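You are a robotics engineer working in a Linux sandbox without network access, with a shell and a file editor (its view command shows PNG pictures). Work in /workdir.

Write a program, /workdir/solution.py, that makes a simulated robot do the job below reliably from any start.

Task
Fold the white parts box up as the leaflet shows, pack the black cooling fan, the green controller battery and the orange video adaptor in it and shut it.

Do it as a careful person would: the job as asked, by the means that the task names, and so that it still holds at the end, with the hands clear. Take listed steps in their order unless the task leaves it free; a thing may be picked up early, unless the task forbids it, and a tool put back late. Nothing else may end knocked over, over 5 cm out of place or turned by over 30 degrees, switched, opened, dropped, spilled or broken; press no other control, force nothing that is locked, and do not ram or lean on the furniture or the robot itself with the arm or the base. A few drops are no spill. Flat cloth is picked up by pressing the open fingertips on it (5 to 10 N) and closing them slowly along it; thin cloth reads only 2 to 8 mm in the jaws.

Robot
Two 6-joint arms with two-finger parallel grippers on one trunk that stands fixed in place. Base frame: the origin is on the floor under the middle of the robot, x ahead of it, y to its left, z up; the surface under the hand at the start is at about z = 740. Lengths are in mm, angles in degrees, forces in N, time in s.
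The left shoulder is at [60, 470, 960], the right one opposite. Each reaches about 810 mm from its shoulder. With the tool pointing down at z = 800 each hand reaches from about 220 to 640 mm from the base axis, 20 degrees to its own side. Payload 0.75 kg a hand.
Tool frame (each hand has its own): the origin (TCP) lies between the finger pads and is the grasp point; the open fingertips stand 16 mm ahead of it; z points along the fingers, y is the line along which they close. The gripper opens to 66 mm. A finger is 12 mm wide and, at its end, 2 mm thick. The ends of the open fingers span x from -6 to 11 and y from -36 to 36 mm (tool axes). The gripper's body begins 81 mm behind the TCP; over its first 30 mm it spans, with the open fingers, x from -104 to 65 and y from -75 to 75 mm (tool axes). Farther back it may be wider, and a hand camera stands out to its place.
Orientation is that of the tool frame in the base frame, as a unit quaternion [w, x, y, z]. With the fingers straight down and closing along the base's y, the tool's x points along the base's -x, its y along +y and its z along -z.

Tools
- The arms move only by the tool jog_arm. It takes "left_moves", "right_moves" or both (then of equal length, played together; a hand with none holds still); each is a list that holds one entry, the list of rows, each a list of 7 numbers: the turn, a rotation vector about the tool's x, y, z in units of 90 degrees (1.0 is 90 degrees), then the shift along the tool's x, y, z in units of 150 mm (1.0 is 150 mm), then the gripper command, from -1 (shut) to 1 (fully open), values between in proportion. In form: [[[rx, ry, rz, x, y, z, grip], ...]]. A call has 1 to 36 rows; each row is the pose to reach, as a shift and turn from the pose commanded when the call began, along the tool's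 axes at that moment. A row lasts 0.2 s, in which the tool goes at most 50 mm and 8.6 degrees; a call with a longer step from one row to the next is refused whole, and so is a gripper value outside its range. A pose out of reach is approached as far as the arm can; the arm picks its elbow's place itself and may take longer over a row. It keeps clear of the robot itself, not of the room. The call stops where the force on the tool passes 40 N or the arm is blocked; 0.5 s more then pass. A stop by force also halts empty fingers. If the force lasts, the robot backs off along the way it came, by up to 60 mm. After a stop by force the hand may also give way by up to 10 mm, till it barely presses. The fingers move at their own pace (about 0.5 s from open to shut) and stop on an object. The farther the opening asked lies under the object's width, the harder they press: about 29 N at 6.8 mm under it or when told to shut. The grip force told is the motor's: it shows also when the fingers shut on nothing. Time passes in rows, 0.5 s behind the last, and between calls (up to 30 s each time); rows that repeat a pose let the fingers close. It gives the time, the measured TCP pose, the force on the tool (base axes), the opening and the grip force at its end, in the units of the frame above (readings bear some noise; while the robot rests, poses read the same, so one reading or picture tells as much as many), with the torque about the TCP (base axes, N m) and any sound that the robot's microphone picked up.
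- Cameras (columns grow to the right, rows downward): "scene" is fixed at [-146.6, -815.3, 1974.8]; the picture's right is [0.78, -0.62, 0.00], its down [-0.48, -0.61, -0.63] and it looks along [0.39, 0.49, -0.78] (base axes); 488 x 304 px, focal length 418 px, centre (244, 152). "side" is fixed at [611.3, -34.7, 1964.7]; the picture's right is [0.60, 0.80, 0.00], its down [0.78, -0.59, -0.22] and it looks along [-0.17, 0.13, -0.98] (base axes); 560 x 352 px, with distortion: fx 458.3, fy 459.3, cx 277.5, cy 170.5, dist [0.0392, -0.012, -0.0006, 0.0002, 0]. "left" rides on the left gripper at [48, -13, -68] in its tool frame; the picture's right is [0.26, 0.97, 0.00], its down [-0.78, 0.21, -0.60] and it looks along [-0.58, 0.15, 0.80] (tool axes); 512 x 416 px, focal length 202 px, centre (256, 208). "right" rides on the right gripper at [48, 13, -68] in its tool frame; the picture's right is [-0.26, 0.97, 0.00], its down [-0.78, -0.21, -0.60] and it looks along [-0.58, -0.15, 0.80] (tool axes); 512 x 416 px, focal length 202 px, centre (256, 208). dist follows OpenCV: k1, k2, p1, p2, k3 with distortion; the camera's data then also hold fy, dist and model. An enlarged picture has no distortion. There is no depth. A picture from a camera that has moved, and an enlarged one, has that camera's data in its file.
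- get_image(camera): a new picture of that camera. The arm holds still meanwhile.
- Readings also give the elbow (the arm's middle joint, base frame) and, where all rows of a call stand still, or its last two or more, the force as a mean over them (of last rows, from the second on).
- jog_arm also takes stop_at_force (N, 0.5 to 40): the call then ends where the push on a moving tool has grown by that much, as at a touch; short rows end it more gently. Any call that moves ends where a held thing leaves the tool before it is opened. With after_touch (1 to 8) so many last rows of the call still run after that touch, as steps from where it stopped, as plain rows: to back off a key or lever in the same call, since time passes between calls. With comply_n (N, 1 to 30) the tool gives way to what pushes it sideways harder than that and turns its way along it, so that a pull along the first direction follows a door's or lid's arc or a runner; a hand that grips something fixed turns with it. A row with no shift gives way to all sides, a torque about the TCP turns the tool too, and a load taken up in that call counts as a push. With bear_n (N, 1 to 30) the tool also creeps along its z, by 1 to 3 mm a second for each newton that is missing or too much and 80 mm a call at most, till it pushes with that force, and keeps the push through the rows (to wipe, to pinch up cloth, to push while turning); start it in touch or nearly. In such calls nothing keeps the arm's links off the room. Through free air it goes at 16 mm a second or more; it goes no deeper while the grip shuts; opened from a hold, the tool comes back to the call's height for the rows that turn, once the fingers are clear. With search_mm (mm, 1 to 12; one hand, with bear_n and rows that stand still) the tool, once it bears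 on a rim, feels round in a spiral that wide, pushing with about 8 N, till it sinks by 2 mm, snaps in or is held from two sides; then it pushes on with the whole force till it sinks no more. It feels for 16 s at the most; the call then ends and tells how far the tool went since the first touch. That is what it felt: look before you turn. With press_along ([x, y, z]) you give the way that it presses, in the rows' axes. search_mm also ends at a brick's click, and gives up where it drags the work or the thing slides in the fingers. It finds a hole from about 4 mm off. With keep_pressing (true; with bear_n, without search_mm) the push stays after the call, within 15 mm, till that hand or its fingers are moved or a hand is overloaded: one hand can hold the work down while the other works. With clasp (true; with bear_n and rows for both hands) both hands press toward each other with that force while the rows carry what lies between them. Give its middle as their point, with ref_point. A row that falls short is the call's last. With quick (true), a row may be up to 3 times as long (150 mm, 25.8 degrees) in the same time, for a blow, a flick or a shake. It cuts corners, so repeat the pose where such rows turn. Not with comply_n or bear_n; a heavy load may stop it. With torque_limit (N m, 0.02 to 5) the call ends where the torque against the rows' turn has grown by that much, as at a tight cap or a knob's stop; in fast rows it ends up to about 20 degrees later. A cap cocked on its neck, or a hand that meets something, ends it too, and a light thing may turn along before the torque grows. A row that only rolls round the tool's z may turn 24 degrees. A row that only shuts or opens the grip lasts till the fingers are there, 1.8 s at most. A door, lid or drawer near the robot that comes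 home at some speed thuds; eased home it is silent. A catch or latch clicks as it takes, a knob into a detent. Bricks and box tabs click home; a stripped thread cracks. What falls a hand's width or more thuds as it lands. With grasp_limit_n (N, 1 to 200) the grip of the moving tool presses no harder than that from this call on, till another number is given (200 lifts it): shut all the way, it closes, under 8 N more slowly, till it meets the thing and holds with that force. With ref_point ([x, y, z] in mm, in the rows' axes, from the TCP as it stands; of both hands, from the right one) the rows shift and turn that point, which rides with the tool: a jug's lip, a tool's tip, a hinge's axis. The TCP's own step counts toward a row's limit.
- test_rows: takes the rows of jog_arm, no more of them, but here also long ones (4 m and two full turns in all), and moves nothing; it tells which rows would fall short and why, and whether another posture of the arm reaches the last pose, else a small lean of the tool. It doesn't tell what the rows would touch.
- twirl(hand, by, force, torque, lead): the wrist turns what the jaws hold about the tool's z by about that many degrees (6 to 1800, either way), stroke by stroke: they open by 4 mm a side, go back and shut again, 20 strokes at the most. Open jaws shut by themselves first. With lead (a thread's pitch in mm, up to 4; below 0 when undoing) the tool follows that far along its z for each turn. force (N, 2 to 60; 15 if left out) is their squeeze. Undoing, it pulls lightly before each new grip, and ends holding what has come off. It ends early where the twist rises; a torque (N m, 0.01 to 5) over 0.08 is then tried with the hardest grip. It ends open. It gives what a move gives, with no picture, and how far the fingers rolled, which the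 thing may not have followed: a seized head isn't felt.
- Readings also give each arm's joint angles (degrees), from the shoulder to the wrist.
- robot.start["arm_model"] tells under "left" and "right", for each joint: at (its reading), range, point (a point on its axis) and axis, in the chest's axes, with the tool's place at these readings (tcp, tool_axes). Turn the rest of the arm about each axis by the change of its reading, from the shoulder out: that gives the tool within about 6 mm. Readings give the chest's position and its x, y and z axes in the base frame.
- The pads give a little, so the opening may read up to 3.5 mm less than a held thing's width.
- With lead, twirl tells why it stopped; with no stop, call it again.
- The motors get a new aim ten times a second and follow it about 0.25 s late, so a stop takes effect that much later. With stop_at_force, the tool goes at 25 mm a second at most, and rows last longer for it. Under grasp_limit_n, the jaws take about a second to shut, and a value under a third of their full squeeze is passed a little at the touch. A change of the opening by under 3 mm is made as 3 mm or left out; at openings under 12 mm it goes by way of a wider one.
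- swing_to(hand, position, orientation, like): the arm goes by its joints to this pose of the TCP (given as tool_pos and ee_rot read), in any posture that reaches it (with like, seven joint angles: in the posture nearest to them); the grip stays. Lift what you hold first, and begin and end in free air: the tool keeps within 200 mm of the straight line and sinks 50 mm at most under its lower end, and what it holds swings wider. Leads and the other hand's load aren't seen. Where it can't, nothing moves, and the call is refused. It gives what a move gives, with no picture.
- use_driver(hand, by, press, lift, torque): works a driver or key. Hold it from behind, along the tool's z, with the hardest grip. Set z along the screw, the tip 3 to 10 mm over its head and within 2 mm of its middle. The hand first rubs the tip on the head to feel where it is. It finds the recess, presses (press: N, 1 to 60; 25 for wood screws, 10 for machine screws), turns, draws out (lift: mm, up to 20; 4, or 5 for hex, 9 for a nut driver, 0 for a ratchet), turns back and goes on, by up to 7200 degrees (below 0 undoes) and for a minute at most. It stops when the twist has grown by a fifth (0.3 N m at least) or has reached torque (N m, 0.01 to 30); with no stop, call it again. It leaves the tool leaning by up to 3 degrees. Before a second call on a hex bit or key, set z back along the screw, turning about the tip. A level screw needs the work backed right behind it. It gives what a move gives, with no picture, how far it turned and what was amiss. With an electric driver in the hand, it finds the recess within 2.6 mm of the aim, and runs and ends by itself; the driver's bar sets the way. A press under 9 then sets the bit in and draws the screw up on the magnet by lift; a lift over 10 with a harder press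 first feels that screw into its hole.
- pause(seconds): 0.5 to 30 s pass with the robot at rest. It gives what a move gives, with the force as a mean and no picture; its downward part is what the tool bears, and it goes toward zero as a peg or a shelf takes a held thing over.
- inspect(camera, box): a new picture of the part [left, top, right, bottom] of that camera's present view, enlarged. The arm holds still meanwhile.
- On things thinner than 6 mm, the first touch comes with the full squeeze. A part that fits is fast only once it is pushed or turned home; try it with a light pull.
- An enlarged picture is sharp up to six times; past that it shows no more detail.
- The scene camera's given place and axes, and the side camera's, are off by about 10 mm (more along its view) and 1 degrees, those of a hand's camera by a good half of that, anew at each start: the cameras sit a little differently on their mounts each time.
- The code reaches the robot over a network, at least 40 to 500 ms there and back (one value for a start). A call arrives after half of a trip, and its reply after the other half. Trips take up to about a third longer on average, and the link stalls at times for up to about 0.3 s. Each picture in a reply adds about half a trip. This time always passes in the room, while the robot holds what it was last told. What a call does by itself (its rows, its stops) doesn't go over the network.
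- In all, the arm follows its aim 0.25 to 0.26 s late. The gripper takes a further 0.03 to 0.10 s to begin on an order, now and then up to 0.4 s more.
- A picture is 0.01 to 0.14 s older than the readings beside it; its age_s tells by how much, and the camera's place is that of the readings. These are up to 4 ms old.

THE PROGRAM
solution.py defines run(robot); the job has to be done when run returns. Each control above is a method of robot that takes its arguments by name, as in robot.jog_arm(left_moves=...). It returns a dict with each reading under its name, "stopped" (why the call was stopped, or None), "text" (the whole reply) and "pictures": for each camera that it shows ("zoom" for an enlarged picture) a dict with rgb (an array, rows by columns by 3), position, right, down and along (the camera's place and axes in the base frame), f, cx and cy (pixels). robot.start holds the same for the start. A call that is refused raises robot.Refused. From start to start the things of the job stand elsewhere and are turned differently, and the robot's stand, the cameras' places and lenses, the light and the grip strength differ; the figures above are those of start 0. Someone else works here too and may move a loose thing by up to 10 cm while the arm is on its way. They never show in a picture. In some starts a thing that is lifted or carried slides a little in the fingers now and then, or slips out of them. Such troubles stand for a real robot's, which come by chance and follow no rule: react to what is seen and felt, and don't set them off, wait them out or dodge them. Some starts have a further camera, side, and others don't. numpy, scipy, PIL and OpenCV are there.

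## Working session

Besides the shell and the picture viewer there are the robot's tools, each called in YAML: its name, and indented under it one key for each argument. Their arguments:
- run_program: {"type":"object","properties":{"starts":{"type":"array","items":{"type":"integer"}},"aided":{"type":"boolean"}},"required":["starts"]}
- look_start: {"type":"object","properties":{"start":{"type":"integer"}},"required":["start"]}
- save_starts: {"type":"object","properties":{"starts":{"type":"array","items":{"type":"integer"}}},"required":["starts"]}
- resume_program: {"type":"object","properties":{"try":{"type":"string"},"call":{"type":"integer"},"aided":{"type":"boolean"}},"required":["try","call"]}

Start 0 reads:
time_s: 0.0
left_tool_pos: [352.2, 224.3, 1041.6]
left_ee_rot: [-0.006, 0.002, 1.0, 0.004]
left_force: [-0.2, 0.1, -0.6]
left_torque: [-0.01, 0.0, -0.03]
left_opening: 66.0
left_grasp_force: 0.1
left_joint angles: [40.0, 4.9, 0.0, 87.5, 0.1, 88.5, 39.8]
left_elbow: [125.0, 415.1, 1253.9]
right_tool_pos: [371.7, -654.3, 1015.9]
right_ee_rot: [-0.012, 0.001, 1.0, 0.006]
right_force: [-0.4, -0.3, 0.5]
right_torque: [-0.01, -0.03, -0.03]
right_opening: 66.0
right_grasp_force: 0.0
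right_joint angles: [-30.5, 2.2, 0.0, 95.8, -0.1, 83.6, -30.4]
right_elbow: [120.8, -505.9, 1258.0]
chest position: [-0.0, 0.0, 960.0]
chest axes: [[1.0, 0.0, 0.0], [0.0, 1.0, 0.0], [0.0, 0.0, 1.0]]
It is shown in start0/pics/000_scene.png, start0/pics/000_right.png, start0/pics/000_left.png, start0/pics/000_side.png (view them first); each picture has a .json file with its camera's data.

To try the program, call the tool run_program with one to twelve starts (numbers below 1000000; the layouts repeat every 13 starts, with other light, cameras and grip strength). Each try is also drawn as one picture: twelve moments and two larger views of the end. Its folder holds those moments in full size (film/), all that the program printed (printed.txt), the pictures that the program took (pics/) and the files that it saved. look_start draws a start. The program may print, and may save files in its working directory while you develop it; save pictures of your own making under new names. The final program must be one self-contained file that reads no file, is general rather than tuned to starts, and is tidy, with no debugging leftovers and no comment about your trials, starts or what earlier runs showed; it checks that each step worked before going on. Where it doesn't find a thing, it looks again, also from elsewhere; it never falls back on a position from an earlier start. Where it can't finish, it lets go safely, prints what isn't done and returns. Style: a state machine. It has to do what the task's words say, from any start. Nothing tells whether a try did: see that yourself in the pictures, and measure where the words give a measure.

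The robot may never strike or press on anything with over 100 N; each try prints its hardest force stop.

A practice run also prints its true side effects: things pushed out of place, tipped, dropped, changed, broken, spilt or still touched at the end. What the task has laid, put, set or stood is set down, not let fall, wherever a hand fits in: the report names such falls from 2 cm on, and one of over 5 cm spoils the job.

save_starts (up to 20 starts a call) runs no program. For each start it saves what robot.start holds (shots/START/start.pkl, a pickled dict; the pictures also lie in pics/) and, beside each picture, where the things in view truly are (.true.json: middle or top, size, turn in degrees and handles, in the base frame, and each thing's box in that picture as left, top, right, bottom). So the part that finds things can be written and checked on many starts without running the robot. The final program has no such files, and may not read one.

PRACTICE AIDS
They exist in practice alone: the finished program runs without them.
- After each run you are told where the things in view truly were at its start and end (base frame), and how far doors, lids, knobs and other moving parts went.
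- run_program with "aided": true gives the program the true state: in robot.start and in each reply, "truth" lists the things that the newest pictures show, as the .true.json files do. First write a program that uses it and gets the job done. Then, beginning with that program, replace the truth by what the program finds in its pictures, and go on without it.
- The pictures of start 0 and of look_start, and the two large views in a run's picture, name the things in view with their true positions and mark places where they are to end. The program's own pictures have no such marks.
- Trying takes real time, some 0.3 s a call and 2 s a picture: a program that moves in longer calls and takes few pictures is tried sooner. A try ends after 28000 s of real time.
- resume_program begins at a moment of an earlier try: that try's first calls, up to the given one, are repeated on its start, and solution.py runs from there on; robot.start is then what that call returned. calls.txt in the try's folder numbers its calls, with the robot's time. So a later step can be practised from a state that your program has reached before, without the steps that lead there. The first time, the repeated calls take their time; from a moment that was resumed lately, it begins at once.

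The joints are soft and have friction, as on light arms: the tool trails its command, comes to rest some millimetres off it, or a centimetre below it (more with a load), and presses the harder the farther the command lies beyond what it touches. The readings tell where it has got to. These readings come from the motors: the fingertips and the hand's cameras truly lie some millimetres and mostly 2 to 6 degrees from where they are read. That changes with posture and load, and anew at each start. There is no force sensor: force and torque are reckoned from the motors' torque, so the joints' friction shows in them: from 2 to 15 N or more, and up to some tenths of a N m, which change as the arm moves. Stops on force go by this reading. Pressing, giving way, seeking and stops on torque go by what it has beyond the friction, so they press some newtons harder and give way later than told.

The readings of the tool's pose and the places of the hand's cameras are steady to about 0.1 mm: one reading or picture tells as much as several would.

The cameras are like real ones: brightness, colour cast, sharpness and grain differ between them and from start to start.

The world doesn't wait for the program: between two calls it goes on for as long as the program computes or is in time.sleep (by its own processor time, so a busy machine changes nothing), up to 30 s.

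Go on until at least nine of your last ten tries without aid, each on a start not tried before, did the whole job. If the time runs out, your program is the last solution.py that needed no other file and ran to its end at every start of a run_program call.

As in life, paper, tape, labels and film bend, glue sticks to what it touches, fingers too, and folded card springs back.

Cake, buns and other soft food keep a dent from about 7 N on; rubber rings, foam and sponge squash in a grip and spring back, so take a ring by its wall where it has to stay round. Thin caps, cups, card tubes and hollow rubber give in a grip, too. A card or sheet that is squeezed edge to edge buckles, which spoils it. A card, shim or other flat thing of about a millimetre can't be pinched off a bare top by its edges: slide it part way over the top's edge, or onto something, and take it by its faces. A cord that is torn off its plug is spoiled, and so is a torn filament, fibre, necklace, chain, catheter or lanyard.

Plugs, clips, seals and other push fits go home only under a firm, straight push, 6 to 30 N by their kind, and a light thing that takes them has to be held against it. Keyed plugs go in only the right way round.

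```bash
cd /workdir; ls -laR . | head -50; for f in start0/pics/*.json; do echo $f; cat $f; echo; done; nproc; free -g; python3 -V
```

```text
.:
total 16
drwxr-xr-x  4 agent agent 4096 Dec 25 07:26 .
drwxr-xr-x 22 root  root  4096 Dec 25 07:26 ..
drwxr-xr-x  2 agent agent 4096 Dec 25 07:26 pics
drwxr-xr-x  3 agent agent 4096 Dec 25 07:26 start0

./pics:
total 8
drwxr-xr-x 2 agent agent 4096 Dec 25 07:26 .
drwxr-xr-x 4 agent agent 4096 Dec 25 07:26 ..

./start0:
total 12
drwxr-xr-x 3 agent agent 4096 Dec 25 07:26 .
drwxr-xr-x 4 agent agent 4096 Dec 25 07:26 ..
drwxr-xr-x 2 agent agent 4096 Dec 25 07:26 pics

./start0/pics:
total 1152
drwxr-xr-x 2 agent agent   4096 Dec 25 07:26 .
drwxr-xr-x 3 agent agent   4096 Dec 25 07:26 ..
-rw-r--r-- 1 agent agent    195 Jan  1  1970 000_left.json
-rw-r--r-- 1 agent agent 296735 Jan  1  1970 000_left.png
-rw-r--r-- 1 agent agent    195 Jan  1  1970 000_right.json
-rw-r--r-- 1 agent agent 234966 Jan  1  1970 000_right.png
-rw-r--r-- 1 agent agent    196 Jan  1  1970 000_scene.json
-rw-r--r-- 1 agent agent 289353 Jan  1  1970 000_scene.png
-rw-r--r-- 1 agent agent    272 Jan  1  1970 000_side.json
-rw-r--r-- 1 agent agent 325781 Jan  1  1970 000_side.png
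start0/pics/000_left.json
{"position": [306.4, 211.6, 1109.9], "right": [-0.2537, 0.9672, 0.0132], "down": [0.7834, 0.1975, 0.5892], "along": [0.5673, 0.1599, -0.8079], "f": 202.0, "cx": 256.0, "cy": 208.0, "age_s": 0.03}
start0/pics/000_right.json
{"position": [324.8, -642.6, 1085.9], "right": [0.2576, 0.9662, 0.0083], "down": [0.79, -0.2155, 0.574], "along": [0.5564, -0.1413, -0.8188], "f": 202.0, "cx": 256.0, "cy": 208.0, "age_s": 0.046}
start0/pics/000_scene.json
{"position": [-146.6, -815.3, 1974.8], "right": [0.784, -0.6207, 0.0], "down": [-0.4825, -0.6094, -0.6291], "along": [0.3905, 0.4933, -0.7773], "f": 417.6, "cx": 244.0, "cy": 152.0, "age_s": 0.09}
start0/pics/000_side.json
{"position": [611.3, -34.7, 1964.7], "right": [0.6049, 0.7963, 0.0], "down": [0.7772, -0.5905, -0.2173], "along": [-0.173, 0.1314, -0.9761], "f": 458.3, "cx": 277.5, "cy": 170.5, "fy": 459.3, "dist": [0.0392, -0.012, -0.0006, 0.0002, 0], "model": "radial", "age_s": 0.053}
2
               total        used        free      shared  buff/cache   available
Mem:               3           0           3           0           0           3
Swap:              0           0           0
Python 3.13.15
```

View /workdir/start0/pics/000_scene.png

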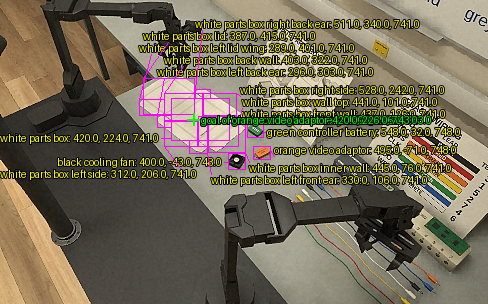

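View /workdir/start0/pics/000_side.png

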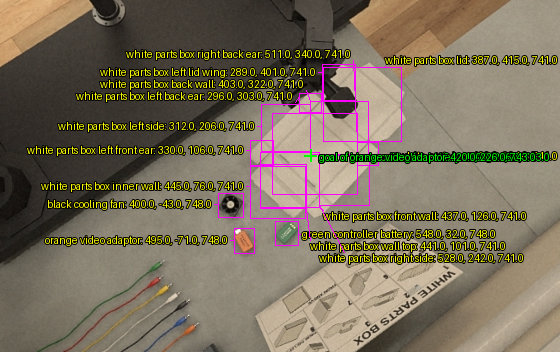

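View /workdir/start0/pics/000_left.png

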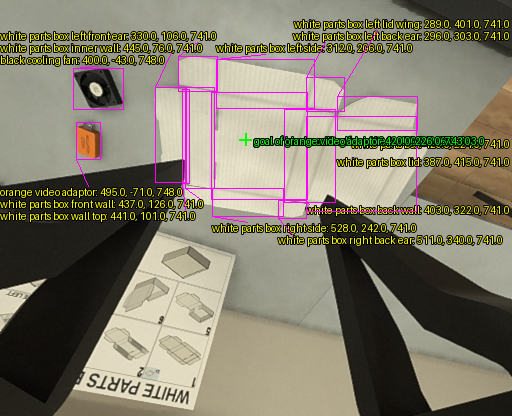

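View /workdir/start0/pics/000_right.png

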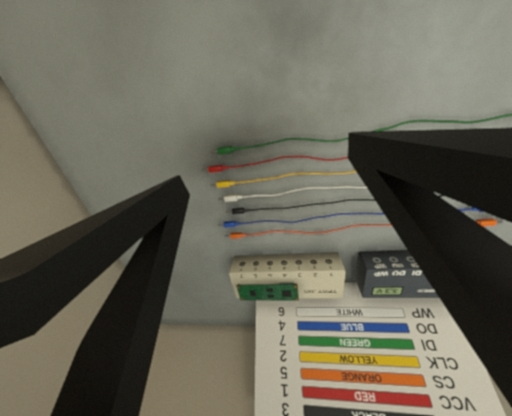

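save_starts:
  starts: [0,1,2,3,4,5,6,7,8,9,10,11,12]

```text
shots/0: start.pkl, pics/000_scene.true.json, pics/000_right.true.json, pics/000_left.true.json, pics/000_side.true.json
shots/1: start.pkl, pics/000_scene.true.json, pics/000_right.true.json, pics/000_left.true.json, pics/000_side.true.json
shots/2: start.pkl, pics/000_scene.true.json, pics/000_right.true.json, pics/000_left.true.json, pics/000_side.true.json
shots/3: start.pkl, pics/000_scene.true.json, pics/000_right.true.json, pics/000_left.true.json, pics/000_side.true.json
shots/4: start.pkl, pics/000_scene.true.json, pics/000_right.true.json, pics/000_left.true.json, pics/000_side.true.json
shots/5: start.pkl, pics/000_scene.true.json, pics/000_right.true.json, pics/000_left.true.json, pics/000_side.true.json
shots/6: start.pkl, pics/000_scene.true.json, pics/000_right.true.json, pics/000_left.true.json, pics/000_side.true.json
shots/7: start.pkl, pics/000_scene.true.json, pics/000_right.true.json, pics/000_left.true.json, pics/000_side.true.json
shots/8: start.pkl, pics/000_scene.true.json, pics/000_right.true.json, pics/000_left.true.json, pics/000_side.true.json
shots/9: start.pkl, pics/000_scene.true.json, pics/000_right.true.json, pics/000_left.true.json, pics/000_side.true.json
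shots/10: start.pkl, pics/000_scene.true.json, pics/000_right.true.json, pics/000_left.true.json, pics/000_side.true.json
shots/11: start.pkl, pics/000_scene.true.json, pics/000_right.true.json, pics/000_left.true.json, pics/000_side.true.json
shots/12: start.pkl, pics/000_scene.true.json, pics/000_right.true.json, pics/000_left.true.json, pics/000_side.true.json
```

```bash
cd /workdir; cat > solution.py <<'E'
import numpy as np
from PIL import Image
def run(robot):
    print({k:v for k,v in robot.start.items() if k not in('pictures',)})
    r=robot.inspect(camera='side',box=[250,250,480,352])
    print(r['text'])
    r=robot.inspect(camera='side',box=[240,50,420,230])
    r=robot.inspect(camera='left',box=[80,230,250,416])
    r=robot.inspect(camera='left',box=[140,40,430,240])
    r=robot.inspect(camera='scene',box=[130,60,290,180])
    r=robot.get_image(camera='scene')
    print([m for m in dir(robot) if not m.startswith('_')])
E
```

```text
(no output)
```

run_program:
  starts: [0]
  aided: true

```text
start 0: the program ran to its end; ended at 1 s after 6 calls; force stops 0; side effects: none; picture: runs/002_start0/film.png
truly, at the start (base frame, mm): white parts box middle [420.0, 224.0, 741.0], turned 10.0 degrees; black cooling fan middle [400.0, -43.0, 748.0], turned 25.0 degrees; white parts box inside top [420.0, 226.0, 743.0], turned 10.0 degrees; green controller battery middle [548.0, 32.0, 748.0], turned -80.0 degrees; orange video adaptor middle [495.0, -71.0, 748.0], turned 175.0 degrees; white parts box left side middle [312.0, 206.0, 741.0], turned to 0.0 degrees (shut 90.0, open 0.0); white parts box left back ear middle [296.0, 303.0, 741.0], turned to 0.0 degrees (shut 90.0, open 0.0); white parts box back wall middle [403.0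, 322.0, 741.0], turned to -0.0 degrees (shut 90.0, open 0.0); white parts box left front ear middle [330.0, 106.0, 741.0], turned to -0.0 degrees (shut 90.0, open 0.0); white parts box front wall middle [437.0, 126.0, 741.0], turned to -0.0 degrees (shut 90.0, open 0.0); white parts box wall top middle [441.0, 101.0, 741.0], turned to -0.0 degrees (shut 90.0, open 0.0); white parts box inner wall middle [445.0, 76.0, 741.0], turned to 0.0 degrees (shut 90.0, open 0.0); white parts box right side middle [528.0, 242.0, 741.0], turned to 0.0 degrees (shut 90.0, open 0.0); white parts box left lid wing middle [289.0, 401.0, 741.0], turned to 0.0 degrees (shut 90.0, open 0.0); white parts box lid middle [387.0, 415.0, 741.0], turned to 0.0 degrees (shut 90.0, open 0.0); white parts box right back ear middle [511.0, 340.0, 741.0], turned to 0.0 degrees (shut 90.0, open 0.0)
truly, at the end (base frame, mm): white parts box middle [420.0, 224.0, 741.0], turned 10.0 degrees; black cooling fan middle [400.0, -43.0, 748.0], turned 25.0 degrees; white parts box inside top [420.0, 226.0, 743.0], turned 10.0 degrees; green controller battery middle [548.0, 32.0, 748.0], turned -80.0 degrees; orange video adaptor middle [495.0, -71.0, 748.0], turned 175.0 degrees; white parts box left side middle [312.0, 206.0, 741.0], turned to 0.0 degrees (shut 90.0, open 0.0); white parts box left back ear middle [296.0, 303.0, 741.0], turned to 0.0 degrees (shut 90.0, open 0.0); white parts box back wall middle [403.0, 322.0, 741.0], turned to -0.0 degrees (shut 90.0, open 0.0); white parts box left front ear middle [330.0, 106.0, 741.0], turned to -0.0 degrees (shut 90.0, open 0.0); white parts box front wall middle [437.0, 126.0, 741.0], turned to -0.0 degrees (shut 90.0, open 0.0); white parts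 box wall top middle [441.0, 101.0, 741.0], turned to -0.0 degrees (shut 90.0, open 0.0); white parts box inner wall middle [445.0, 76.0, 741.0], turned to 0.0 degrees (shut 90.0, open 0.0); white parts box right side middle [528.0, 242.0, 741.0], turned to 0.0 degrees (shut 90.0, open 0.0); white parts box left lid wing middle [289.0, 401.0, 741.0], turned to 0.0 degrees (shut 90.0, open 0.0); white parts box lid middle [387.0, 415.0, 741.0], turned to 0.0 degrees (shut 90.0, open 0.0); white parts box right back ear middle [511.0, 340.0, 741.0], turned to 0.0 degrees (shut 90.0, open 0.0)
truly, parts that move: white parts box left side turns from 90 (shut) to 0 (open) degrees: 0 at the start, 0 to 0 on the way, 0 at the end; white parts box left back ear turns from 90 (shut) to 0 (open) degrees: 0 at the start, 0 to 0 on the way, 0 at the end; white parts box back wall turns from 90 (shut) to 0 (open) degrees: -0 at the start, -0 to -0 on the way, -0 at the end; white parts box left front ear turns from 90 (shut) to 0 (open) degrees: -0 at the start, -0 to -0 on the way, -0 at the end; white parts box front wall turns from 90 (shut) to 0 (open) degrees: -0 at the start, -0 to -0 on the way, -0 at the end; white parts box wall top turns from 90 (shut) to 0 (open) degrees: -0 at the start, -0 to -0 on the way, -0 at the end; white parts box inner wall turns from 90 (shut) to 0 (open) degrees: 0 at the start, 0 to 0 on the way, 0 at the end; white parts box right side turns from 90 (shut) to 0 (open) degrees: 0 at the start, 0 to 0 on the way, 0 at the end
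 [445.0, 76.0, 741.0], 'handles': [[448.0, 62.0, 741.0]], 'moves': 'turns', 'axis': [-0.99, -0.17, 0.0], 'pivot': [441.0, 98.0, 741.0], 'now': 0.0, 'shut_open': [90.0, 0.0]}, {'name': 'white parts box right side', 'centre': [528.0, 242.0, 741.0], 'moves': 'turns', 'axis': [0.17, -0.99, 0.0], 'pivot': [505.0, 239.0, 741.0], 'now': 0.0, 'shut_open': [90.0, 0.0]}, {'name': 'white parts box left lid wing', 'centre': [289.0, 401.0, 741.0], 'handles': [[276.0, 409.0, 741.0]], 'moves': 'turns', 'axis': [-0.17, 0.99, 0.0], 'pivot': [307.0, 401.0, 741.0], 'now': 0.0, 'shut_open': [90.0, 0.0]}, {'name': 'white parts box lid', 'centre': [387.0, 415.0, 741.0], 'moves': 'turns', 'axis': [0.99, 0.17, 0.0], 'pivot': [400.0, 344.0, 741.0], 'now': 0.0, 'shut_open': [90.0, 0.0]}, {'name': 'white parts box right back ear', 'centre': [511.0, 340.0, 741.0], 'handles': [[503.0, 358.0, 741.0]], 'moves': 'turns', 'axis': [0.99, 0.17, 0.0], 'pivot': [516.0, 315.0, 741.0], 'now': 0.0, 'shut_open': [90.0, 0.0]}], 'arm_model': {'left': {'at': [40.01, 4.92, 0.0, 87.49, 0.13, 88.45, 39.8], 'range': [[-175.0, 175.0], [-104.0, 70.0], [0.0, 0.0], [2.0, 178.0], [-175.0, 175.0], [-105.0, 126.0], [-175.0, 175.0]], 'point': [[60.0, 470.0, -48.1], [60.0, 470.0, 0.0], [60.0, 470.0, 0.0], [125.1, 415.3, 293.8], [278.2, 286.8, 285.4], [354.7, 222.6, 281.2], [353.3, 223.4, 176.4]], 'axis': [[0.0, 0.0, -1.0], [0.643, 0.7659, 0.0], [0.0, 0.0, 0.0], [0.643, 0.7659, 0.0], [-0.7652, 0.6424, 0.0421], [0.6429, 0.7659, -0.0022], [0.013, -0.008, 0.9999]], 'slides': [False, False, False, False, False, False, False], 'tcp': [352.2, 224.2, 81.5], 'tool_axes': [[-0.9999, 0.0029, 0.0122], [0.003, 1.0, 0.008], [-0.0122, 0.008, -0.9999]]}, 'right': {'at': [-30.54, 2.17, 0.0, 95.85, -0.12, 83.62, -30.43], 'range': [[-175.0, 175.0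], [-104.0, 70.0], [0.0, 0.0], [2.0, 178.0], [-175.0, 175.0], [-105.0, 126.0], [-175.0, 175.0]], 'point': [[60.0, -470.0, -48.0], [60.0, -470.0, 0.0], [60.0, -470.0, 0.0], [121.0, -506.0, 297.5], [291.6, -606.6, 269.6], [376.9, -656.9, 255.7], [374.2, -655.6, 151.0]], 'axis': [[0.0, 0.0, 1.0], [0.5081, 0.8613, 0.0], [0.0, 0.0, 0.0], [0.5081, 0.8613, 0.0], [0.8529, -0.5031, -0.1394], [0.5079, 0.8614, -0.0021], [-0.0256, 0.0127, -0.9996]], 'slides': [False, False, False, False, False, False, False], 'tcp': [371.8, -654.4, 56.0], 'tool_axes': [[-0.9997, 0.0022, 0.0249], [0.0025, 0.9999, 0.0127], [-0.0248, 0.0127, -0.9996]]}}}
2.45 times; it has an f, cx and cy of its own
['Refused', 'start']
```

```bash
cd /workdir; ls -R runs | head -50; cat runs/002_start0/calls.txt; python3 -c "
import json
for t in json.load(open('shots/0/pics/000_side.true.json')): print(t)
"; cat runs/002_start0/printed.txt | head -c 9000
```

```text
runs:
002_start0

runs/002_start0:
calls.txt
film
film.png
pics
printed.txt
solution.py

runs/002_start0/film:
00_0s.png
01_0s.png
02_0s.png
03_1s.png
04_1s.png
05_1s.png
06_1s.png
07_1s.png
08_1s.png
09_1s.png
10_1s.png
11_1s.png

runs/002_start0/pics:
000_left.json
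000_left.png
000_right.json
000_right.png
000_scene.json
000_scene.png
000_side.json
000_side.png
001_zoom.json
001_zoom.png
002_zoom.json
002_zoom.png
003_zoom.json
003_zoom.png
004_zoom.json
004_zoom.png
005_zoom.json
005_zoom.png
006_scene.json
006_scene.png
1 0.1 s inspect
2 0.2 s inspect
3 0.3 s inspect
4 0.3 s inspect
5 0.4 s inspect
6 0.5 s get_image
time_s
things
{'stopped': None, 'text': 'time_s: 0.0\nleft_tool_pos: [352.2, 224.3, 1041.6]\nleft_ee_rot: [-0.006, 0.002, 1.0, 0.004]\nleft_force: [-0.2, 0.1, -0.6]\nleft_torque: [-0.01, 0.0, -0.03]\nleft_opening: 66.0\nleft_grasp_force: 0.1\nleft_joint angles: [40.0, 4.9, 0.0, 87.5, 0.1, 88.5, 39.8]\nleft_elbow: [125.0, 415.1, 1253.9]\nright_tool_pos: [371.7, -654.3, 1015.9]\nright_ee_rot: [-0.012, 0.001, 1.0, 0.006]\nright_force: [-0.4, -0.3, 0.5]\nright_torque: [-0.01, -0.03, -0.03]\nright_opening: 66.0\nright_grasp_force: 0.0\nright_joint angles: [-30.5, 2.2, 0.0, 95.8, -0.1, 83.6, -30.4]\nright_elbow: [120.8, -505.9, 1258.0]\nchest position: [-0.0, 0.0, 960.0]\nchest axes: [[1.0, 0.0, 0.0], [0.0, 1.0, 0.0], [0.0, 0.0, 1.0]]', 'time_s': 0.0, 'left_tool_pos': [352.2, 224.3, 1041.6], 'left_ee_rot': [-0.006, 0.002, 1.0, 0.004], 'left_force': [-0.2, 0.1, -0.6], 'left_torque': [-0.01, 0.0, -0.03], 'left_opening': 66.0, 'left_grasp_force': 0.1, 'left_joint angles': [40.0, 4.9, 0.0, 87.5, 0.1, 88.5, 39.8], 'left_elbow': [125.0, 415.1, 1253.9], 'right_tool_pos': [371.7, -654.3, 1015.9], 'right_ee_rot': [-0.012, 0.001, 1.0, 0.006], 'right_force': [-0.4, -0.3, 0.5], 'right_torque': [-0.01, -0.03, -0.03], 'right_opening': 66.0, 'right_grasp_force': 0.0, 'right_joint angles': [-30.5, 2.2, 0.0, 95.8, -0.1, 83.6, -30.4], 'right_elbow': [120.8, -505.9, 1258.0], 'chest position': [-0.0, 0.0, 960.0], 'chest axes': [[1.0, 0.0, 0.0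], [0.0, 1.0, 0.0], [0.0, 0.0, 1.0]], 'truth': [{'name': 'white parts box', 'centre': [420.0, 224.0, 741.0], 'size': [173.0, 153.0, 3.0], 'yaw': 10.0, 'tilt': 0, 'foot_top_z': [740.0, 743.0]}, {'name': 'black cooling fan', 'centre': [400.0, -43.0, 748.0], 'size': [50.0, 50.0, 16.0], 'yaw': 25.0, 'tilt': 0, 'foot_top_z': [740.0, 756.0]}, {'name': 'white parts box inside', 'top': [420.0, 226.0, 743.0], 'size': [146.0, 116.0], 'yaw': 10.0}, {'name': 'green controller battery', 'centre': [548.0, 32.0, 748.0], 'size': [54.0, 34.0, 16.0], 'yaw': -80.0, 'tilt': 0, 'foot_top_z': [740.0, 756.0]}, {'name': 'orange video adaptor', 'centre': [495.0, -71.0, 748.0], 'size': [61.0, 32.0, 16.0], 'yaw': 175.0, 'tilt': 0, 'foot_top_z': [740.0, 756.0]}, {'name': 'white parts box left side', 'centre': [312.0, 206.0, 741.0], 'moves': 'turns', 'axis': [-0.17, 0.99, 0.0], 'pivot': [335.0, 210.0, 741.0], 'now': 0.0, 'shut_open': [90.0, 0.0]}, {'name': 'white parts box left back ear', 'centre': [296.0, 303.0, 741.0], 'handles': [[302.0, 323.0, 741.0]], 'moves': 'turns', 'axis': [0.99, 0.17, 0.0], 'pivot': [299.0, 278.0, 741.0], 'now': 0.0, 'shut_open': [90.0, 0.0]}, {'name': 'white parts box back wall', 'centre': [403.0, 322.0, 741.0], 'moves': 'turns', 'axis': [0.99, 0.17, 0.0], 'pivot': [407.0, 300.0, 741.0], 'now': -0.0, 'shut_open': [90.0, 0.0]}, {'name': 'white parts box left front ear', 'centre': [330.0, 106.0, 741.0], 'handles': [[342.0, 85.0, 741.0]], 'moves': 'turns', 'axis': [-0.99, -0.17, 0.0], 'pivot': [324.0, 134.0, 741.0], 'now': -0.0, 'shut_open': [90.0, 0.0]}, {'name': 'white parts box front wall', 'centre': [437.0, 126.0, 741.0], 'moves': 'turns', 'axis': [-0.99, -0.17, 0.0], 'pivot': [433.0, 149.0, 741.0], 'now': -0.0, 'shut_open': [90.0, 0.0]}, {'name': 'white parts box wall top',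 'centre': [441.0, 101.0, 741.0], 'moves': 'turns', 'axis': [-0.99, -0.17, 0.0], 'pivot': [440.0, 104.0, 741.0], 'now': -0.0, 'shut_open': [90.0, 0.0]}, {'name': 'white parts box inner wall', 'centre': [445.0, 76.0, 741.0], 'handles': [[448.0, 62.0, 741.0]], 'moves': 'turns', 'axis': [-0.99, -0.17, 0.0], 'pivot': [441.0, 98.0, 741.0], 'now': 0.0, 'shut_open': [90.0, 0.0]}, {'name': 'white parts box right side', 'centre': [528.0, 242.0, 741.0], 'moves': 'turns', 'axis': [0.17, -0.99, 0.0], 'pivot': [505.0, 239.0, 741.0], 'now': 0.0, 'shut_open': [90.0, 0.0]}, {'name': 'white parts box left lid wing', 'centre': [289.0, 401.0, 741.0], 'handles': [[276.0, 409.0, 741.0]], 'moves': 'turns', 'axis': [-0.17, 0.99, 0.0], 'pivot': [307.0, 401.0, 741.0], 'now': 0.0, 'shut_open': [90.0, 0.0]}, {'name': 'white parts box lid', 'centre': [387.0, 415.0, 741.0], 'moves': 'turns', 'axis': [0.99, 0.17, 0.0], 'pivot': [400.0, 344.0, 741.0], 'now': 0.0, 'shut_open': [90.0, 0.0]}, {'name': 'white parts box right back ear', 'centre': [511.0, 340.0, 741.0], 'handles': [[503.0, 358.0, 741.0]], 'moves': 'turns', 'axis': [0.99, 0.17, 0.0], 'pivot': [516.0, 315.0, 741.0], 'now': 0.0, 'shut_open': [90.0, 0.0]}], 'arm_model': {'left': {'at': [40.01, 4.92, 0.0, 87.49, 0.13, 88.45, 39.8], 'range': [[-175.0, 175.0], [-104.0, 70.0], [0.0, 0.0], [2.0, 178.0], [-175.0, 175.0], [-105.0, 126.0], [-175.0, 175.0]], 'point': [[60.0, 470.0, -48.1], [60.0, 470.0, 0.0], [60.0, 470.0, 0.0], [125.1, 415.3, 293.8], [278.2, 286.8, 285.4], [354.7, 222.6, 281.2], [353.3, 223.4, 176.4]], 'axis': [[0.0, 0.0, -1.0], [0.643, 0.7659, 0.0], [0.0, 0.0, 0.0], [0.643, 0.7659, 0.0], [-0.7652, 0.6424, 0.0421], [0.6429, 0.7659, -0.0022], [0.013, -0.008, 0.9999]], 'slides': [False, False, False, False, False, False, False], 'tcp': [352.2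, 224.2, 81.5], 'tool_axes': [[-0.9999, 0.0029, 0.0122], [0.003, 1.0, 0.008], [-0.0122, 0.008, -0.9999]]}, 'right': {'at': [-30.54, 2.17, 0.0, 95.85, -0.12, 83.62, -30.43], 'range': [[-175.0, 175.0], [-104.0, 70.0], [0.0, 0.0], [2.0, 178.0], [-175.0, 175.0], [-105.0, 126.0], [-175.0, 175.0]], 'point': [[60.0, -470.0, -48.0], [60.0, -470.0, 0.0], [60.0, -470.0, 0.0], [121.0, -506.0, 297.5], [291.6, -606.6, 269.6], [376.9, -656.9, 255.7], [374.2, -655.6, 151.0]], 'axis': [[0.0, 0.0, 1.0], [0.5081, 0.8613, 0.0], [0.0, 0.0, 0.0], [0.5081, 0.8613, 0.0], [0.8529, -0.5031, -0.1394], [0.5079, 0.8614, -0.0021], [-0.0256, 0.0127, -0.9996]], 'slides': [False, False, False, False, False, False, False], 'tcp': [371.8, -654.4, 56.0], 'tool_axes': [[-0.9997, 0.0022, 0.0249], [0.0025, 0.9999, 0.0127], [-0.0248, 0.0127, -0.9996]]}}}
2.45 times; it has an f, cx and cy of its own
['Refused', 'start']
```

View /workdir/runs/002_start0/film.png

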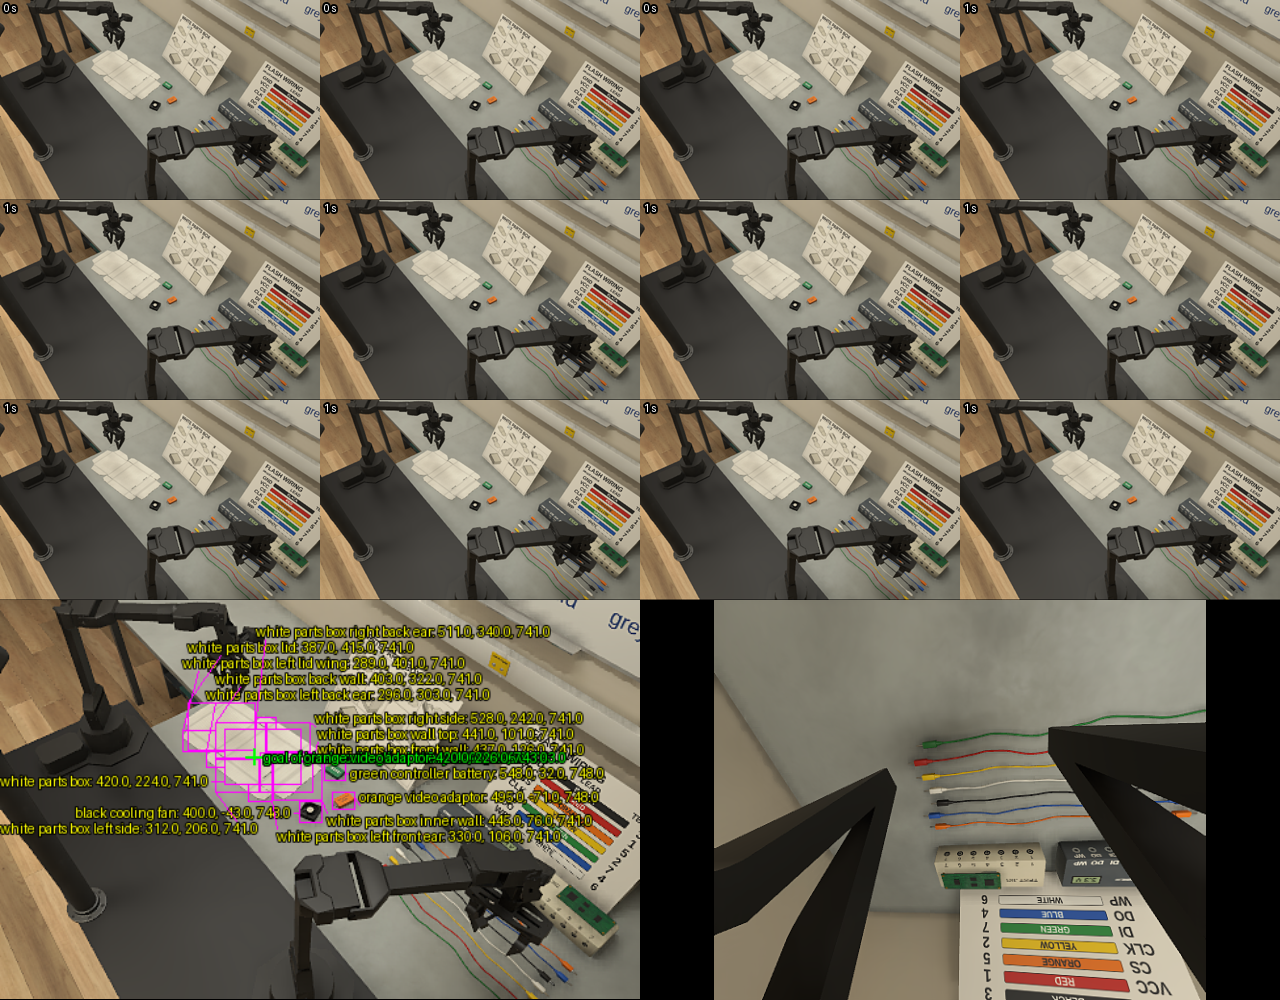

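View /workdir/runs/002_start0/pics/001_zoom.png

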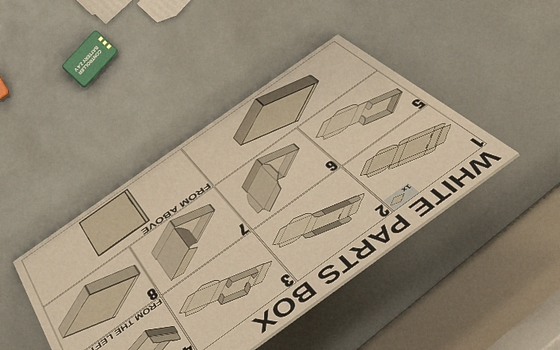

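View /workdir/runs/002_start0/pics/002_zoom.png

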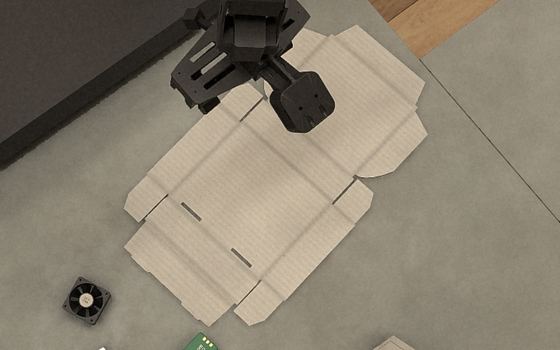

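View /workdir/runs/002_start0/pics/004_zoom.png

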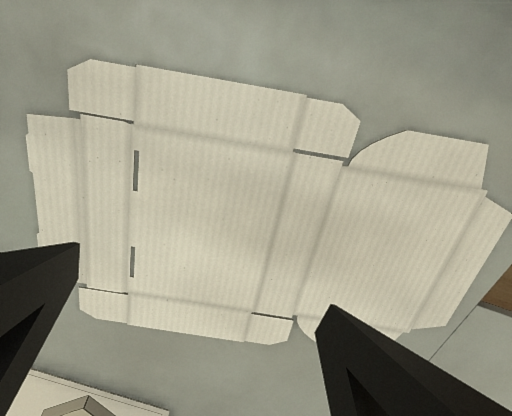

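View /workdir/runs/002_start0/pics/005_zoom.png

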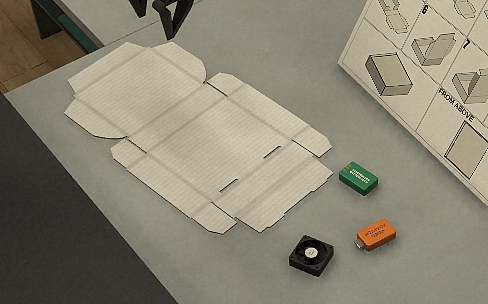

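```bash
cd /workdir; mkdir -p tmp; cat > tmp/ov.py <<'E'
import pickle, json, numpy as np
from PIL import Image, ImageDraw
ims=[]
for s in range(13):
    st=pickle.load(open(f'shots/{s}/start.pkl','rb'))
    P=st['pictures']
    print(s, list(P), {k:(P[k]['rgb'].shape,P[k]['f'],np.round(P[k]['position'])) for k in P if k in('scene','side')})
    print('   L',st['left_tool_pos'],'R',st['right_tool_pos'], st['chest position'], st['arm_model']['left']['point'][1])
    T={}
    import glob
    for f in glob.glob(f'shots/{s}/pics/*.true.json'):
        for t in json.load(open(f))['things']: T[t['name']]=t
    for n,t in T.items():
        if 'size' in t: print('     ',n,t.get('centre',t.get('top')),t['size'],t['yaw'])
    print('     ',[n.replace('white parts box ','') for n in T if 'size' not in T[n]])
    im=Image.fromarray(P['scene']['rgb']); ImageDraw.Draw(im).text((3,3),str(s),fill='red'); ims.append(im)
W,H=488,304
M=Image.new('RGB',(W*3,H*5))
for i,im in enumerate(ims): M.paste(im,(W*(i%3),H*(i//3)))
M.save('tmp/ov.png')
E
python3 tmp/ov.py
```

```text
0 ['scene', 'right', 'left', 'side'] {'scene': ((304, 488, 3), 417.6, array([-147., -815., 1975.])), 'side': ((352, 560, 3), 458.3, array([ 611.,  -35., 1965.]))}
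   L [352.2, 224.3, 1041.6] R [371.7, -654.3, 1015.9] [-0.0, 0.0, 960.0] [60.0, 470.0, 0.0]
      white parts box [420.0, 224.0, 741.0] [173.0, 153.0, 3.0] 10.0
      black cooling fan [400.0, -43.0, 748.0] [50.0, 50.0, 16.0] 25.0
      white parts box inside [420.0, 226.0, 743.0] [146.0, 116.0] 10.0
      green controller battery [548.0, 32.0, 748.0] [54.0, 34.0, 16.0] -80.0
      orange video adaptor [495.0, -71.0, 748.0] [61.0, 32.0, 16.0] 175.0
      ['left side', 'left back ear', 'back wall', 'left front ear', 'front wall', 'wall top', 'inner wall', 'right side', 'left lid wing', 'lid', 'right back ear']
1 ['scene', 'right', 'left', 'side'] {'scene': ((304, 488, 3), 364.5, array([ 266.,  838., 1332.])), 'side': ((352, 560, 3), 307.9, array([ 221.,  -35., 1760.]))}
   L [341.5, 88.2, 970.2] R [354.2, -219.7, 1044.3] [0.2, 0.1, 960.1] [60.0, 470.0, 0.0]
      white parts box [445.0, 85.0, 741.0] [173.0, 153.0, 3.0] 8.0
      black cooling fan [330.0, -191.0, 748.0] [50.0, 50.0, 16.0] -58.0
      white parts box inside [445.0, 86.0, 743.0] [146.0, 116.0] 8.0
      green controller battery [455.0, -177.0, 748.0] [54.0, 34.0, 16.0] 96.0
      orange video adaptor [597.0, -122.0, 748.0] [61.0, 32.0, 16.0] -104.0
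      ['left side', 'left back ear', 'left front ear', 'back wall', 'front wall', 'wall top', 'left lid wing', 'inner wall', 'lid', 'right side', 'right back ear']
2 ['scene', 'right', 'left', 'side'] {'scene': ((304, 488, 3), 417.6, array([ 202., 1133., 1488.])), 'side': ((352, 560, 3), 290.2, array([ 256.,   35., 1772.]))}
   L [318.6, 153.8, 1028.1] R [318.1, -153.1, 1029.6] [0.1, 0.1, 959.9] [60.0, 470.0, 0.0]
      white parts box [539.0, 210.0, 741.0] [173.0, 153.0, 3.0] 177.0
      black cooling fan [321.0, 30.0, 748.0] [50.0, 50.0, 16.0] 1.0
      white parts box inside [539.0, 208.0, 743.0] [146.0, 116.0] 177.0
      green controller battery [417.0, -127.0, 748.0] [54.0, 34.0, 16.0] 180.0
      orange video adaptor [530.0, -217.0, 748.0] [61.0, 32.0, 16.0] 173.0
      green test plug [415.0, -338.0, 745.0] [11.0, 11.0, 48.0] 90.0
      red test plug [445.0, -362.0, 745.0] [11.0, 11.0, 48.0] 90.0
      yellow test plug [475.0, -354.0, 745.0] [11.0, 11.0, 48.0] 90.0
      white test plug [505.0, -346.0, 745.0] [11.0, 11.0, 48.0] 90.0
      ['right back ear', 'right side', 'right lid wing', 'right front ear', 'back wall', 'lid flap', 'lid']
3 ['scene', 'right', 'left', 'side'] {'scene': ((304, 488, 3), 378.4, array([ 219.,  856., 1380.])), 'side': ((352, 560, 3), 376.8, array([ 227.,  -56., 1749.]))}
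   L [457.1, 256.8, 969.5] R [345.3, -71.7, 1021.8] [-0.1, -0.1, 960.0] [60.0, 470.0, 0.0]
      white parts box [308.0, 171.0, 741.0] [173.0, 153.0, 3.0] -13.0
      black cooling fan [280.0, -77.0, 748.0] [50.0, 50.0, 16.0] -96.0
      white parts box inside [309.0, 173.0, 743.0] [146.0, 116.0] -13.0
      green controller battery [512.0, -174.0, 748.0] [54.0, 34.0, 16.0] -41.0
      orange video adaptor [547.0, 8.0, 748.0] [61.0, 32.0, 16.0] 144.0
      leaflet [746.0, 180.0, 873.0] [420.0, 193.0, 265.0] -85.0
      ['right back ear', 'right lid wing', 'right side', 'back wall', 'lid', 'lid flap', 'inner wall', 'right front ear', 'wall top', 'front wall']
4 ['scene', 'right', 'left', 'side'] {'scene': ((304, 488, 3), 417.6, array([-318., 1277., 1760.])), 'side': ((352, 560, 3), 341.1, array([ 507.,  134., 1770.]))}
   L [376.0, 181.1, 1009.7] R [325.2, -136.6, 992.5] [0.0, 0.1, 960.1] [60.0, 470.0, 0.0]
      white parts box [379.0, 241.0, 741.0] [173.0, 153.0, 3.0] 158.0
      black cooling fan [487.0, -197.0, 748.0] [50.0, 50.0, 16.0] -34.0
      white parts box inside [378.0, 239.0, 743.0] [146.0, 116.0] 158.0
      green controller battery [595.0, -99.0, 748.0] [54.0, 34.0, 16.0] -70.0
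      orange video adaptor [350.0, -213.0, 748.0] [61.0, 32.0, 16.0] 66.0
      ['back wall', 'lid flap', 'left back ear', 'left side', 'right back ear', 'right side', 'lid', 'left lid wing', 'front wall', 'left front ear', 'wall top']
5 ['scene', 'right', 'left', 'side'] {'scene': ((304, 488, 3), 328.6, array([ 336.,  817., 1336.])), 'side': ((352, 560, 3), 381.8, array([ 102.,   32., 1733.]))}
   L [393.4, 137.0, 973.7] R [401.2, -216.1, 972.9] [0.2, -0.0, 959.8] [60.0, 470.0, 0.0]
      white parts box [320.0, 124.0, 741.0] [173.0, 153.0, 3.0] -9.0
      black cooling fan [499.0, -278.0, 748.0] [50.0, 50.0, 16.0] 163.0
      white parts box inside [321.0, 126.0, 743.0] [146.0, 116.0] -9.0
      green controller battery [363.0, -153.0, 748.0] [54.0, 34.0, 16.0] 65.0
      orange video adaptor [566.0, -124.0, 748.0] [61.0, 32.0, 16.0] -4.0
      green test plug [415.0, -388.0, 745.0] [11.0, 11.0, 48.0] 90.0
      ['right side', 'right back ear', 'back wall', 'right front ear', 'front wall', 'wall top', 'right lid wing', 'left side', 'lid', 'inner wall']
6 ['scene', 'right', 'left', 'side'] {'scene': ((304, 488, 3), 417.6, array([  59., -384., 1887.])), 'side': ((352, 560, 3), 481.8, array([ 116.,  193., 2091.]))}
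   L [426.0, 327.8, 980.4] R [282.1, -60.5, 946.1] [0.1, 0.2, 959.9] [60.0, 470.0, 0.0]
      white parts box [438.0, 322.0, 741.0] [173.0, 153.0, 3.0] 6.0
      black cooling fan [612.0, 115.0, 748.0] [50.0, 50.0, 16.0] 32.0
      white parts box inside [437.0, 323.0, 743.0] [146.0, 116.0] 6.0
      green controller battery [503.0, 26.0, 748.0] [54.0, 34.0, 16.0] -79.0
      orange video adaptor [541.0, -106.0, 748.0] [61.0, 32.0, 16.0] -148.0
      green test plug [415.0, -238.0, 745.0] [11.0, 11.0, 48.0] 90.0
      ['back wall', 'left side', 'front wall', 'right side', 'wall top', 'left back ear', 'left front ear', 'right back ear', 'inner wall', 'right front ear']
7 ['scene', 'right', 'left', 'side'] {'scene': ((304, 488, 3), 329.8, array([ 128.,  801., 1353.])), 'side': ((352, 560, 3), 399.2, array([ 727.,  190., 1767.]))}
   L [331.2, 123.4, 1005.7] R [365.9, -200.3, 1000.8] [0.2, 0.0, 960.0] [60.0, 470.0, 0.0]
      white parts box [442.0, 172.0, 741.0] [173.0, 153.0, 3.0] -20.0
      black cooling fan [515.0, -194.0, 748.0] [50.0, 50.0, 16.0] -61.0
      white parts box inside [442.0, 173.0, 743.0] [146.0, 116.0] -20.0
      green controller battery [436.0, -111.0, 748.0] [54.0, 34.0, 16.0] 60.0
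      orange video adaptor [602.0, -276.0, 748.0] [61.0, 32.0, 16.0] 136.0
      green test plug [415.0, -388.0, 745.0] [11.0, 11.0, 48.0] 90.0
      red test plug [445.0, -412.0, 745.0] [11.0, 11.0, 48.0] 90.0
      ['left front ear', 'left side', 'front wall', 'wall top', 'inner wall', 'left back ear', 'right front ear', 'back wall', 'right side']
8 ['scene', 'right', 'left', 'side'] {'scene': ((304, 488, 3), 327.6, array([ 809., -444., 1399.])), 'side': ((352, 560, 3), 391.4, array([  65.,  132., 1700.]))}
   L [331.0, 121.2, 980.5] R [377.8, -175.1, 976.5] [0.0, -0.0, 960.1] [60.0, 470.0, 0.0]
      white parts box [325.0, 141.0, 741.0] [173.0, 153.0, 3.0] -12.0
      black cooling fan [436.0, -206.0, 748.0] [50.0, 50.0, 16.0] -54.0
      white parts box inside [326.0, 143.0, 743.0] [146.0, 116.0] -12.0
      green controller battery [543.0, -187.0, 748.0] [54.0, 34.0, 16.0] 55.0
      orange video adaptor [508.0, -40.0, 748.0] [61.0, 32.0, 16.0] 64.0
      green test plug [415.0, -338.0, 745.0] [11.0, 11.0, 48.0] 90.0
      ['front wall', 'wall top', 'right side', 'left side', 'back wall', 'inner wall', 'right front ear', 'left front ear', 'right back ear', 'left back ear']
9 ['scene', 'right', 'left', 'side'] {'scene': ((304, 488, 3), 337.8, array([ 209.,  672., 1353.])), 'side': ((352, 560, 3), 481.8, array([ 208.,  236., 2019.]))}
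   L [332.2, 117.2, 1037.0] R [262.3, -121.3, 1075.7] [0.1, -0.0, 960.1] [60.0, 470.0, 0.0]
      white parts box [515.0, 177.0, 741.0] [173.0, 153.0, 3.0] 166.0
      black cooling fan [688.0, -180.0, 748.0] [50.0, 50.0, 16.0] -96.0
      white parts box inside [515.0, 175.0, 743.0] [146.0, 116.0] 166.0
      green controller battery [473.0, -189.0, 748.0] [54.0, 34.0, 16.0] 159.0
      orange video adaptor [593.0, -197.0, 748.0] [61.0, 32.0, 16.0] 52.0
      ['right back ear', 'right side', 'right lid wing', 'back wall', 'lid', 'right front ear', 'lid flap', 'front wall', 'left back ear', 'wall top', 'left lid wing']
10 ['scene', 'right', 'left', 'side'] {'scene': ((304, 488, 3), 301.9, array([ 228.,  845., 1437.])), 'side': ((352, 560, 3), 478.3, array([  47.,  407., 2079.]))}
   L [333.5, 116.2, 1042.6] R [322.3, -143.3, 1034.9] [-0.0, -0.0, 959.9] [60.0, 470.0, 0.0]
      white parts box [524.0, 217.0, 741.0] [173.0, 153.0, 3.0] 15.0
      black cooling fan [529.0, -228.0, 748.0] [50.0, 50.0, 16.0] 99.0
      white parts box inside [524.0, 218.0, 743.0] [146.0, 116.0] 15.0
      green controller battery [368.0, -110.0, 748.0] [54.0, 34.0, 16.0] -175.0
      orange video adaptor [650.0, -188.0, 748.0] [61.0, 32.0, 16.0] 102.0
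      green test plug [415.0, -338.0, 745.0] [11.0, 11.0, 48.0] 90.0
      red test plug [445.0, -362.0, 745.0] [11.0, 11.0, 48.0] 90.0
      white test plug [505.0, -346.0, 745.0] [11.0, 11.0, 48.0] 90.0
      ['left side', 'left front ear', 'left back ear', 'front wall', 'wall top', 'inner wall', 'back wall', 'left lid wing']
11 ['scene', 'right', 'left', 'side'] {'scene': ((304, 488, 3), 417.6, array([ 236., 1071., 1652.])), 'side': ((352, 560, 3), 420.4, array([ 726.,  204., 1740.]))}
   L [412.7, 216.6, 979.8] R [345.4, -70.5, 1010.6] [0.0, 0.1, 960.0] [60.0, 470.0, 0.0]
      white parts box [409.0, 289.0, 741.0] [173.0, 153.0, 3.0] 160.0
      black cooling fan [467.0, -140.0, 748.0] [50.0, 50.0, 16.0] 143.0
      white parts box inside [408.0, 288.0, 743.0] [146.0, 116.0] 160.0
      green controller battery [550.0, -66.0, 748.0] [54.0, 34.0, 16.0] 37.0
      orange video adaptor [574.0, -245.0, 748.0] [61.0, 32.0, 16.0] -19.0
      ['back wall', 'left back ear', 'left side', 'lid', 'right back ear', 'right side', 'left lid wing', 'lid flap', 'front wall', 'left front ear', 'right lid wing']
12 ['scene', 'right', 'left', 'side'] {'scene': ((304, 488, 3), 417.6, array([-144., 1489., 1739.])), 'side': ((352, 560, 3), 481.8, array([  12.,  480., 2074.]))}
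   L [307.3, 174.8, 1069.8] R [276.5, -82.9, 1069.1] [-0.0, 0.1, 960.3] [60.0, 470.0, 0.0]
      white parts box [437.0, 334.0, 741.0] [173.0, 153.0, 3.0] 157.0
      black cooling fan [386.0, -158.0, 748.0] [50.0, 50.0, 16.0] 108.0
      white parts box inside [437.0, 333.0, 743.0] [146.0, 116.0] 157.0
      green controller battery [338.0, -29.0, 748.0] [54.0, 34.0, 16.0] -59.0
      orange video adaptor [622.0, -200.0, 748.0] [61.0, 32.0, 16.0] -114.0
      yellow test plug [475.0, -304.0, 745.0] [11.0, 11.0, 48.0] 90.0
      ['right lid wing', 'lid', 'lid flap', 'back wall', 'right back ear', 'left lid wing', 'left back ear', 'right side', 'left side', 'front wall']
```

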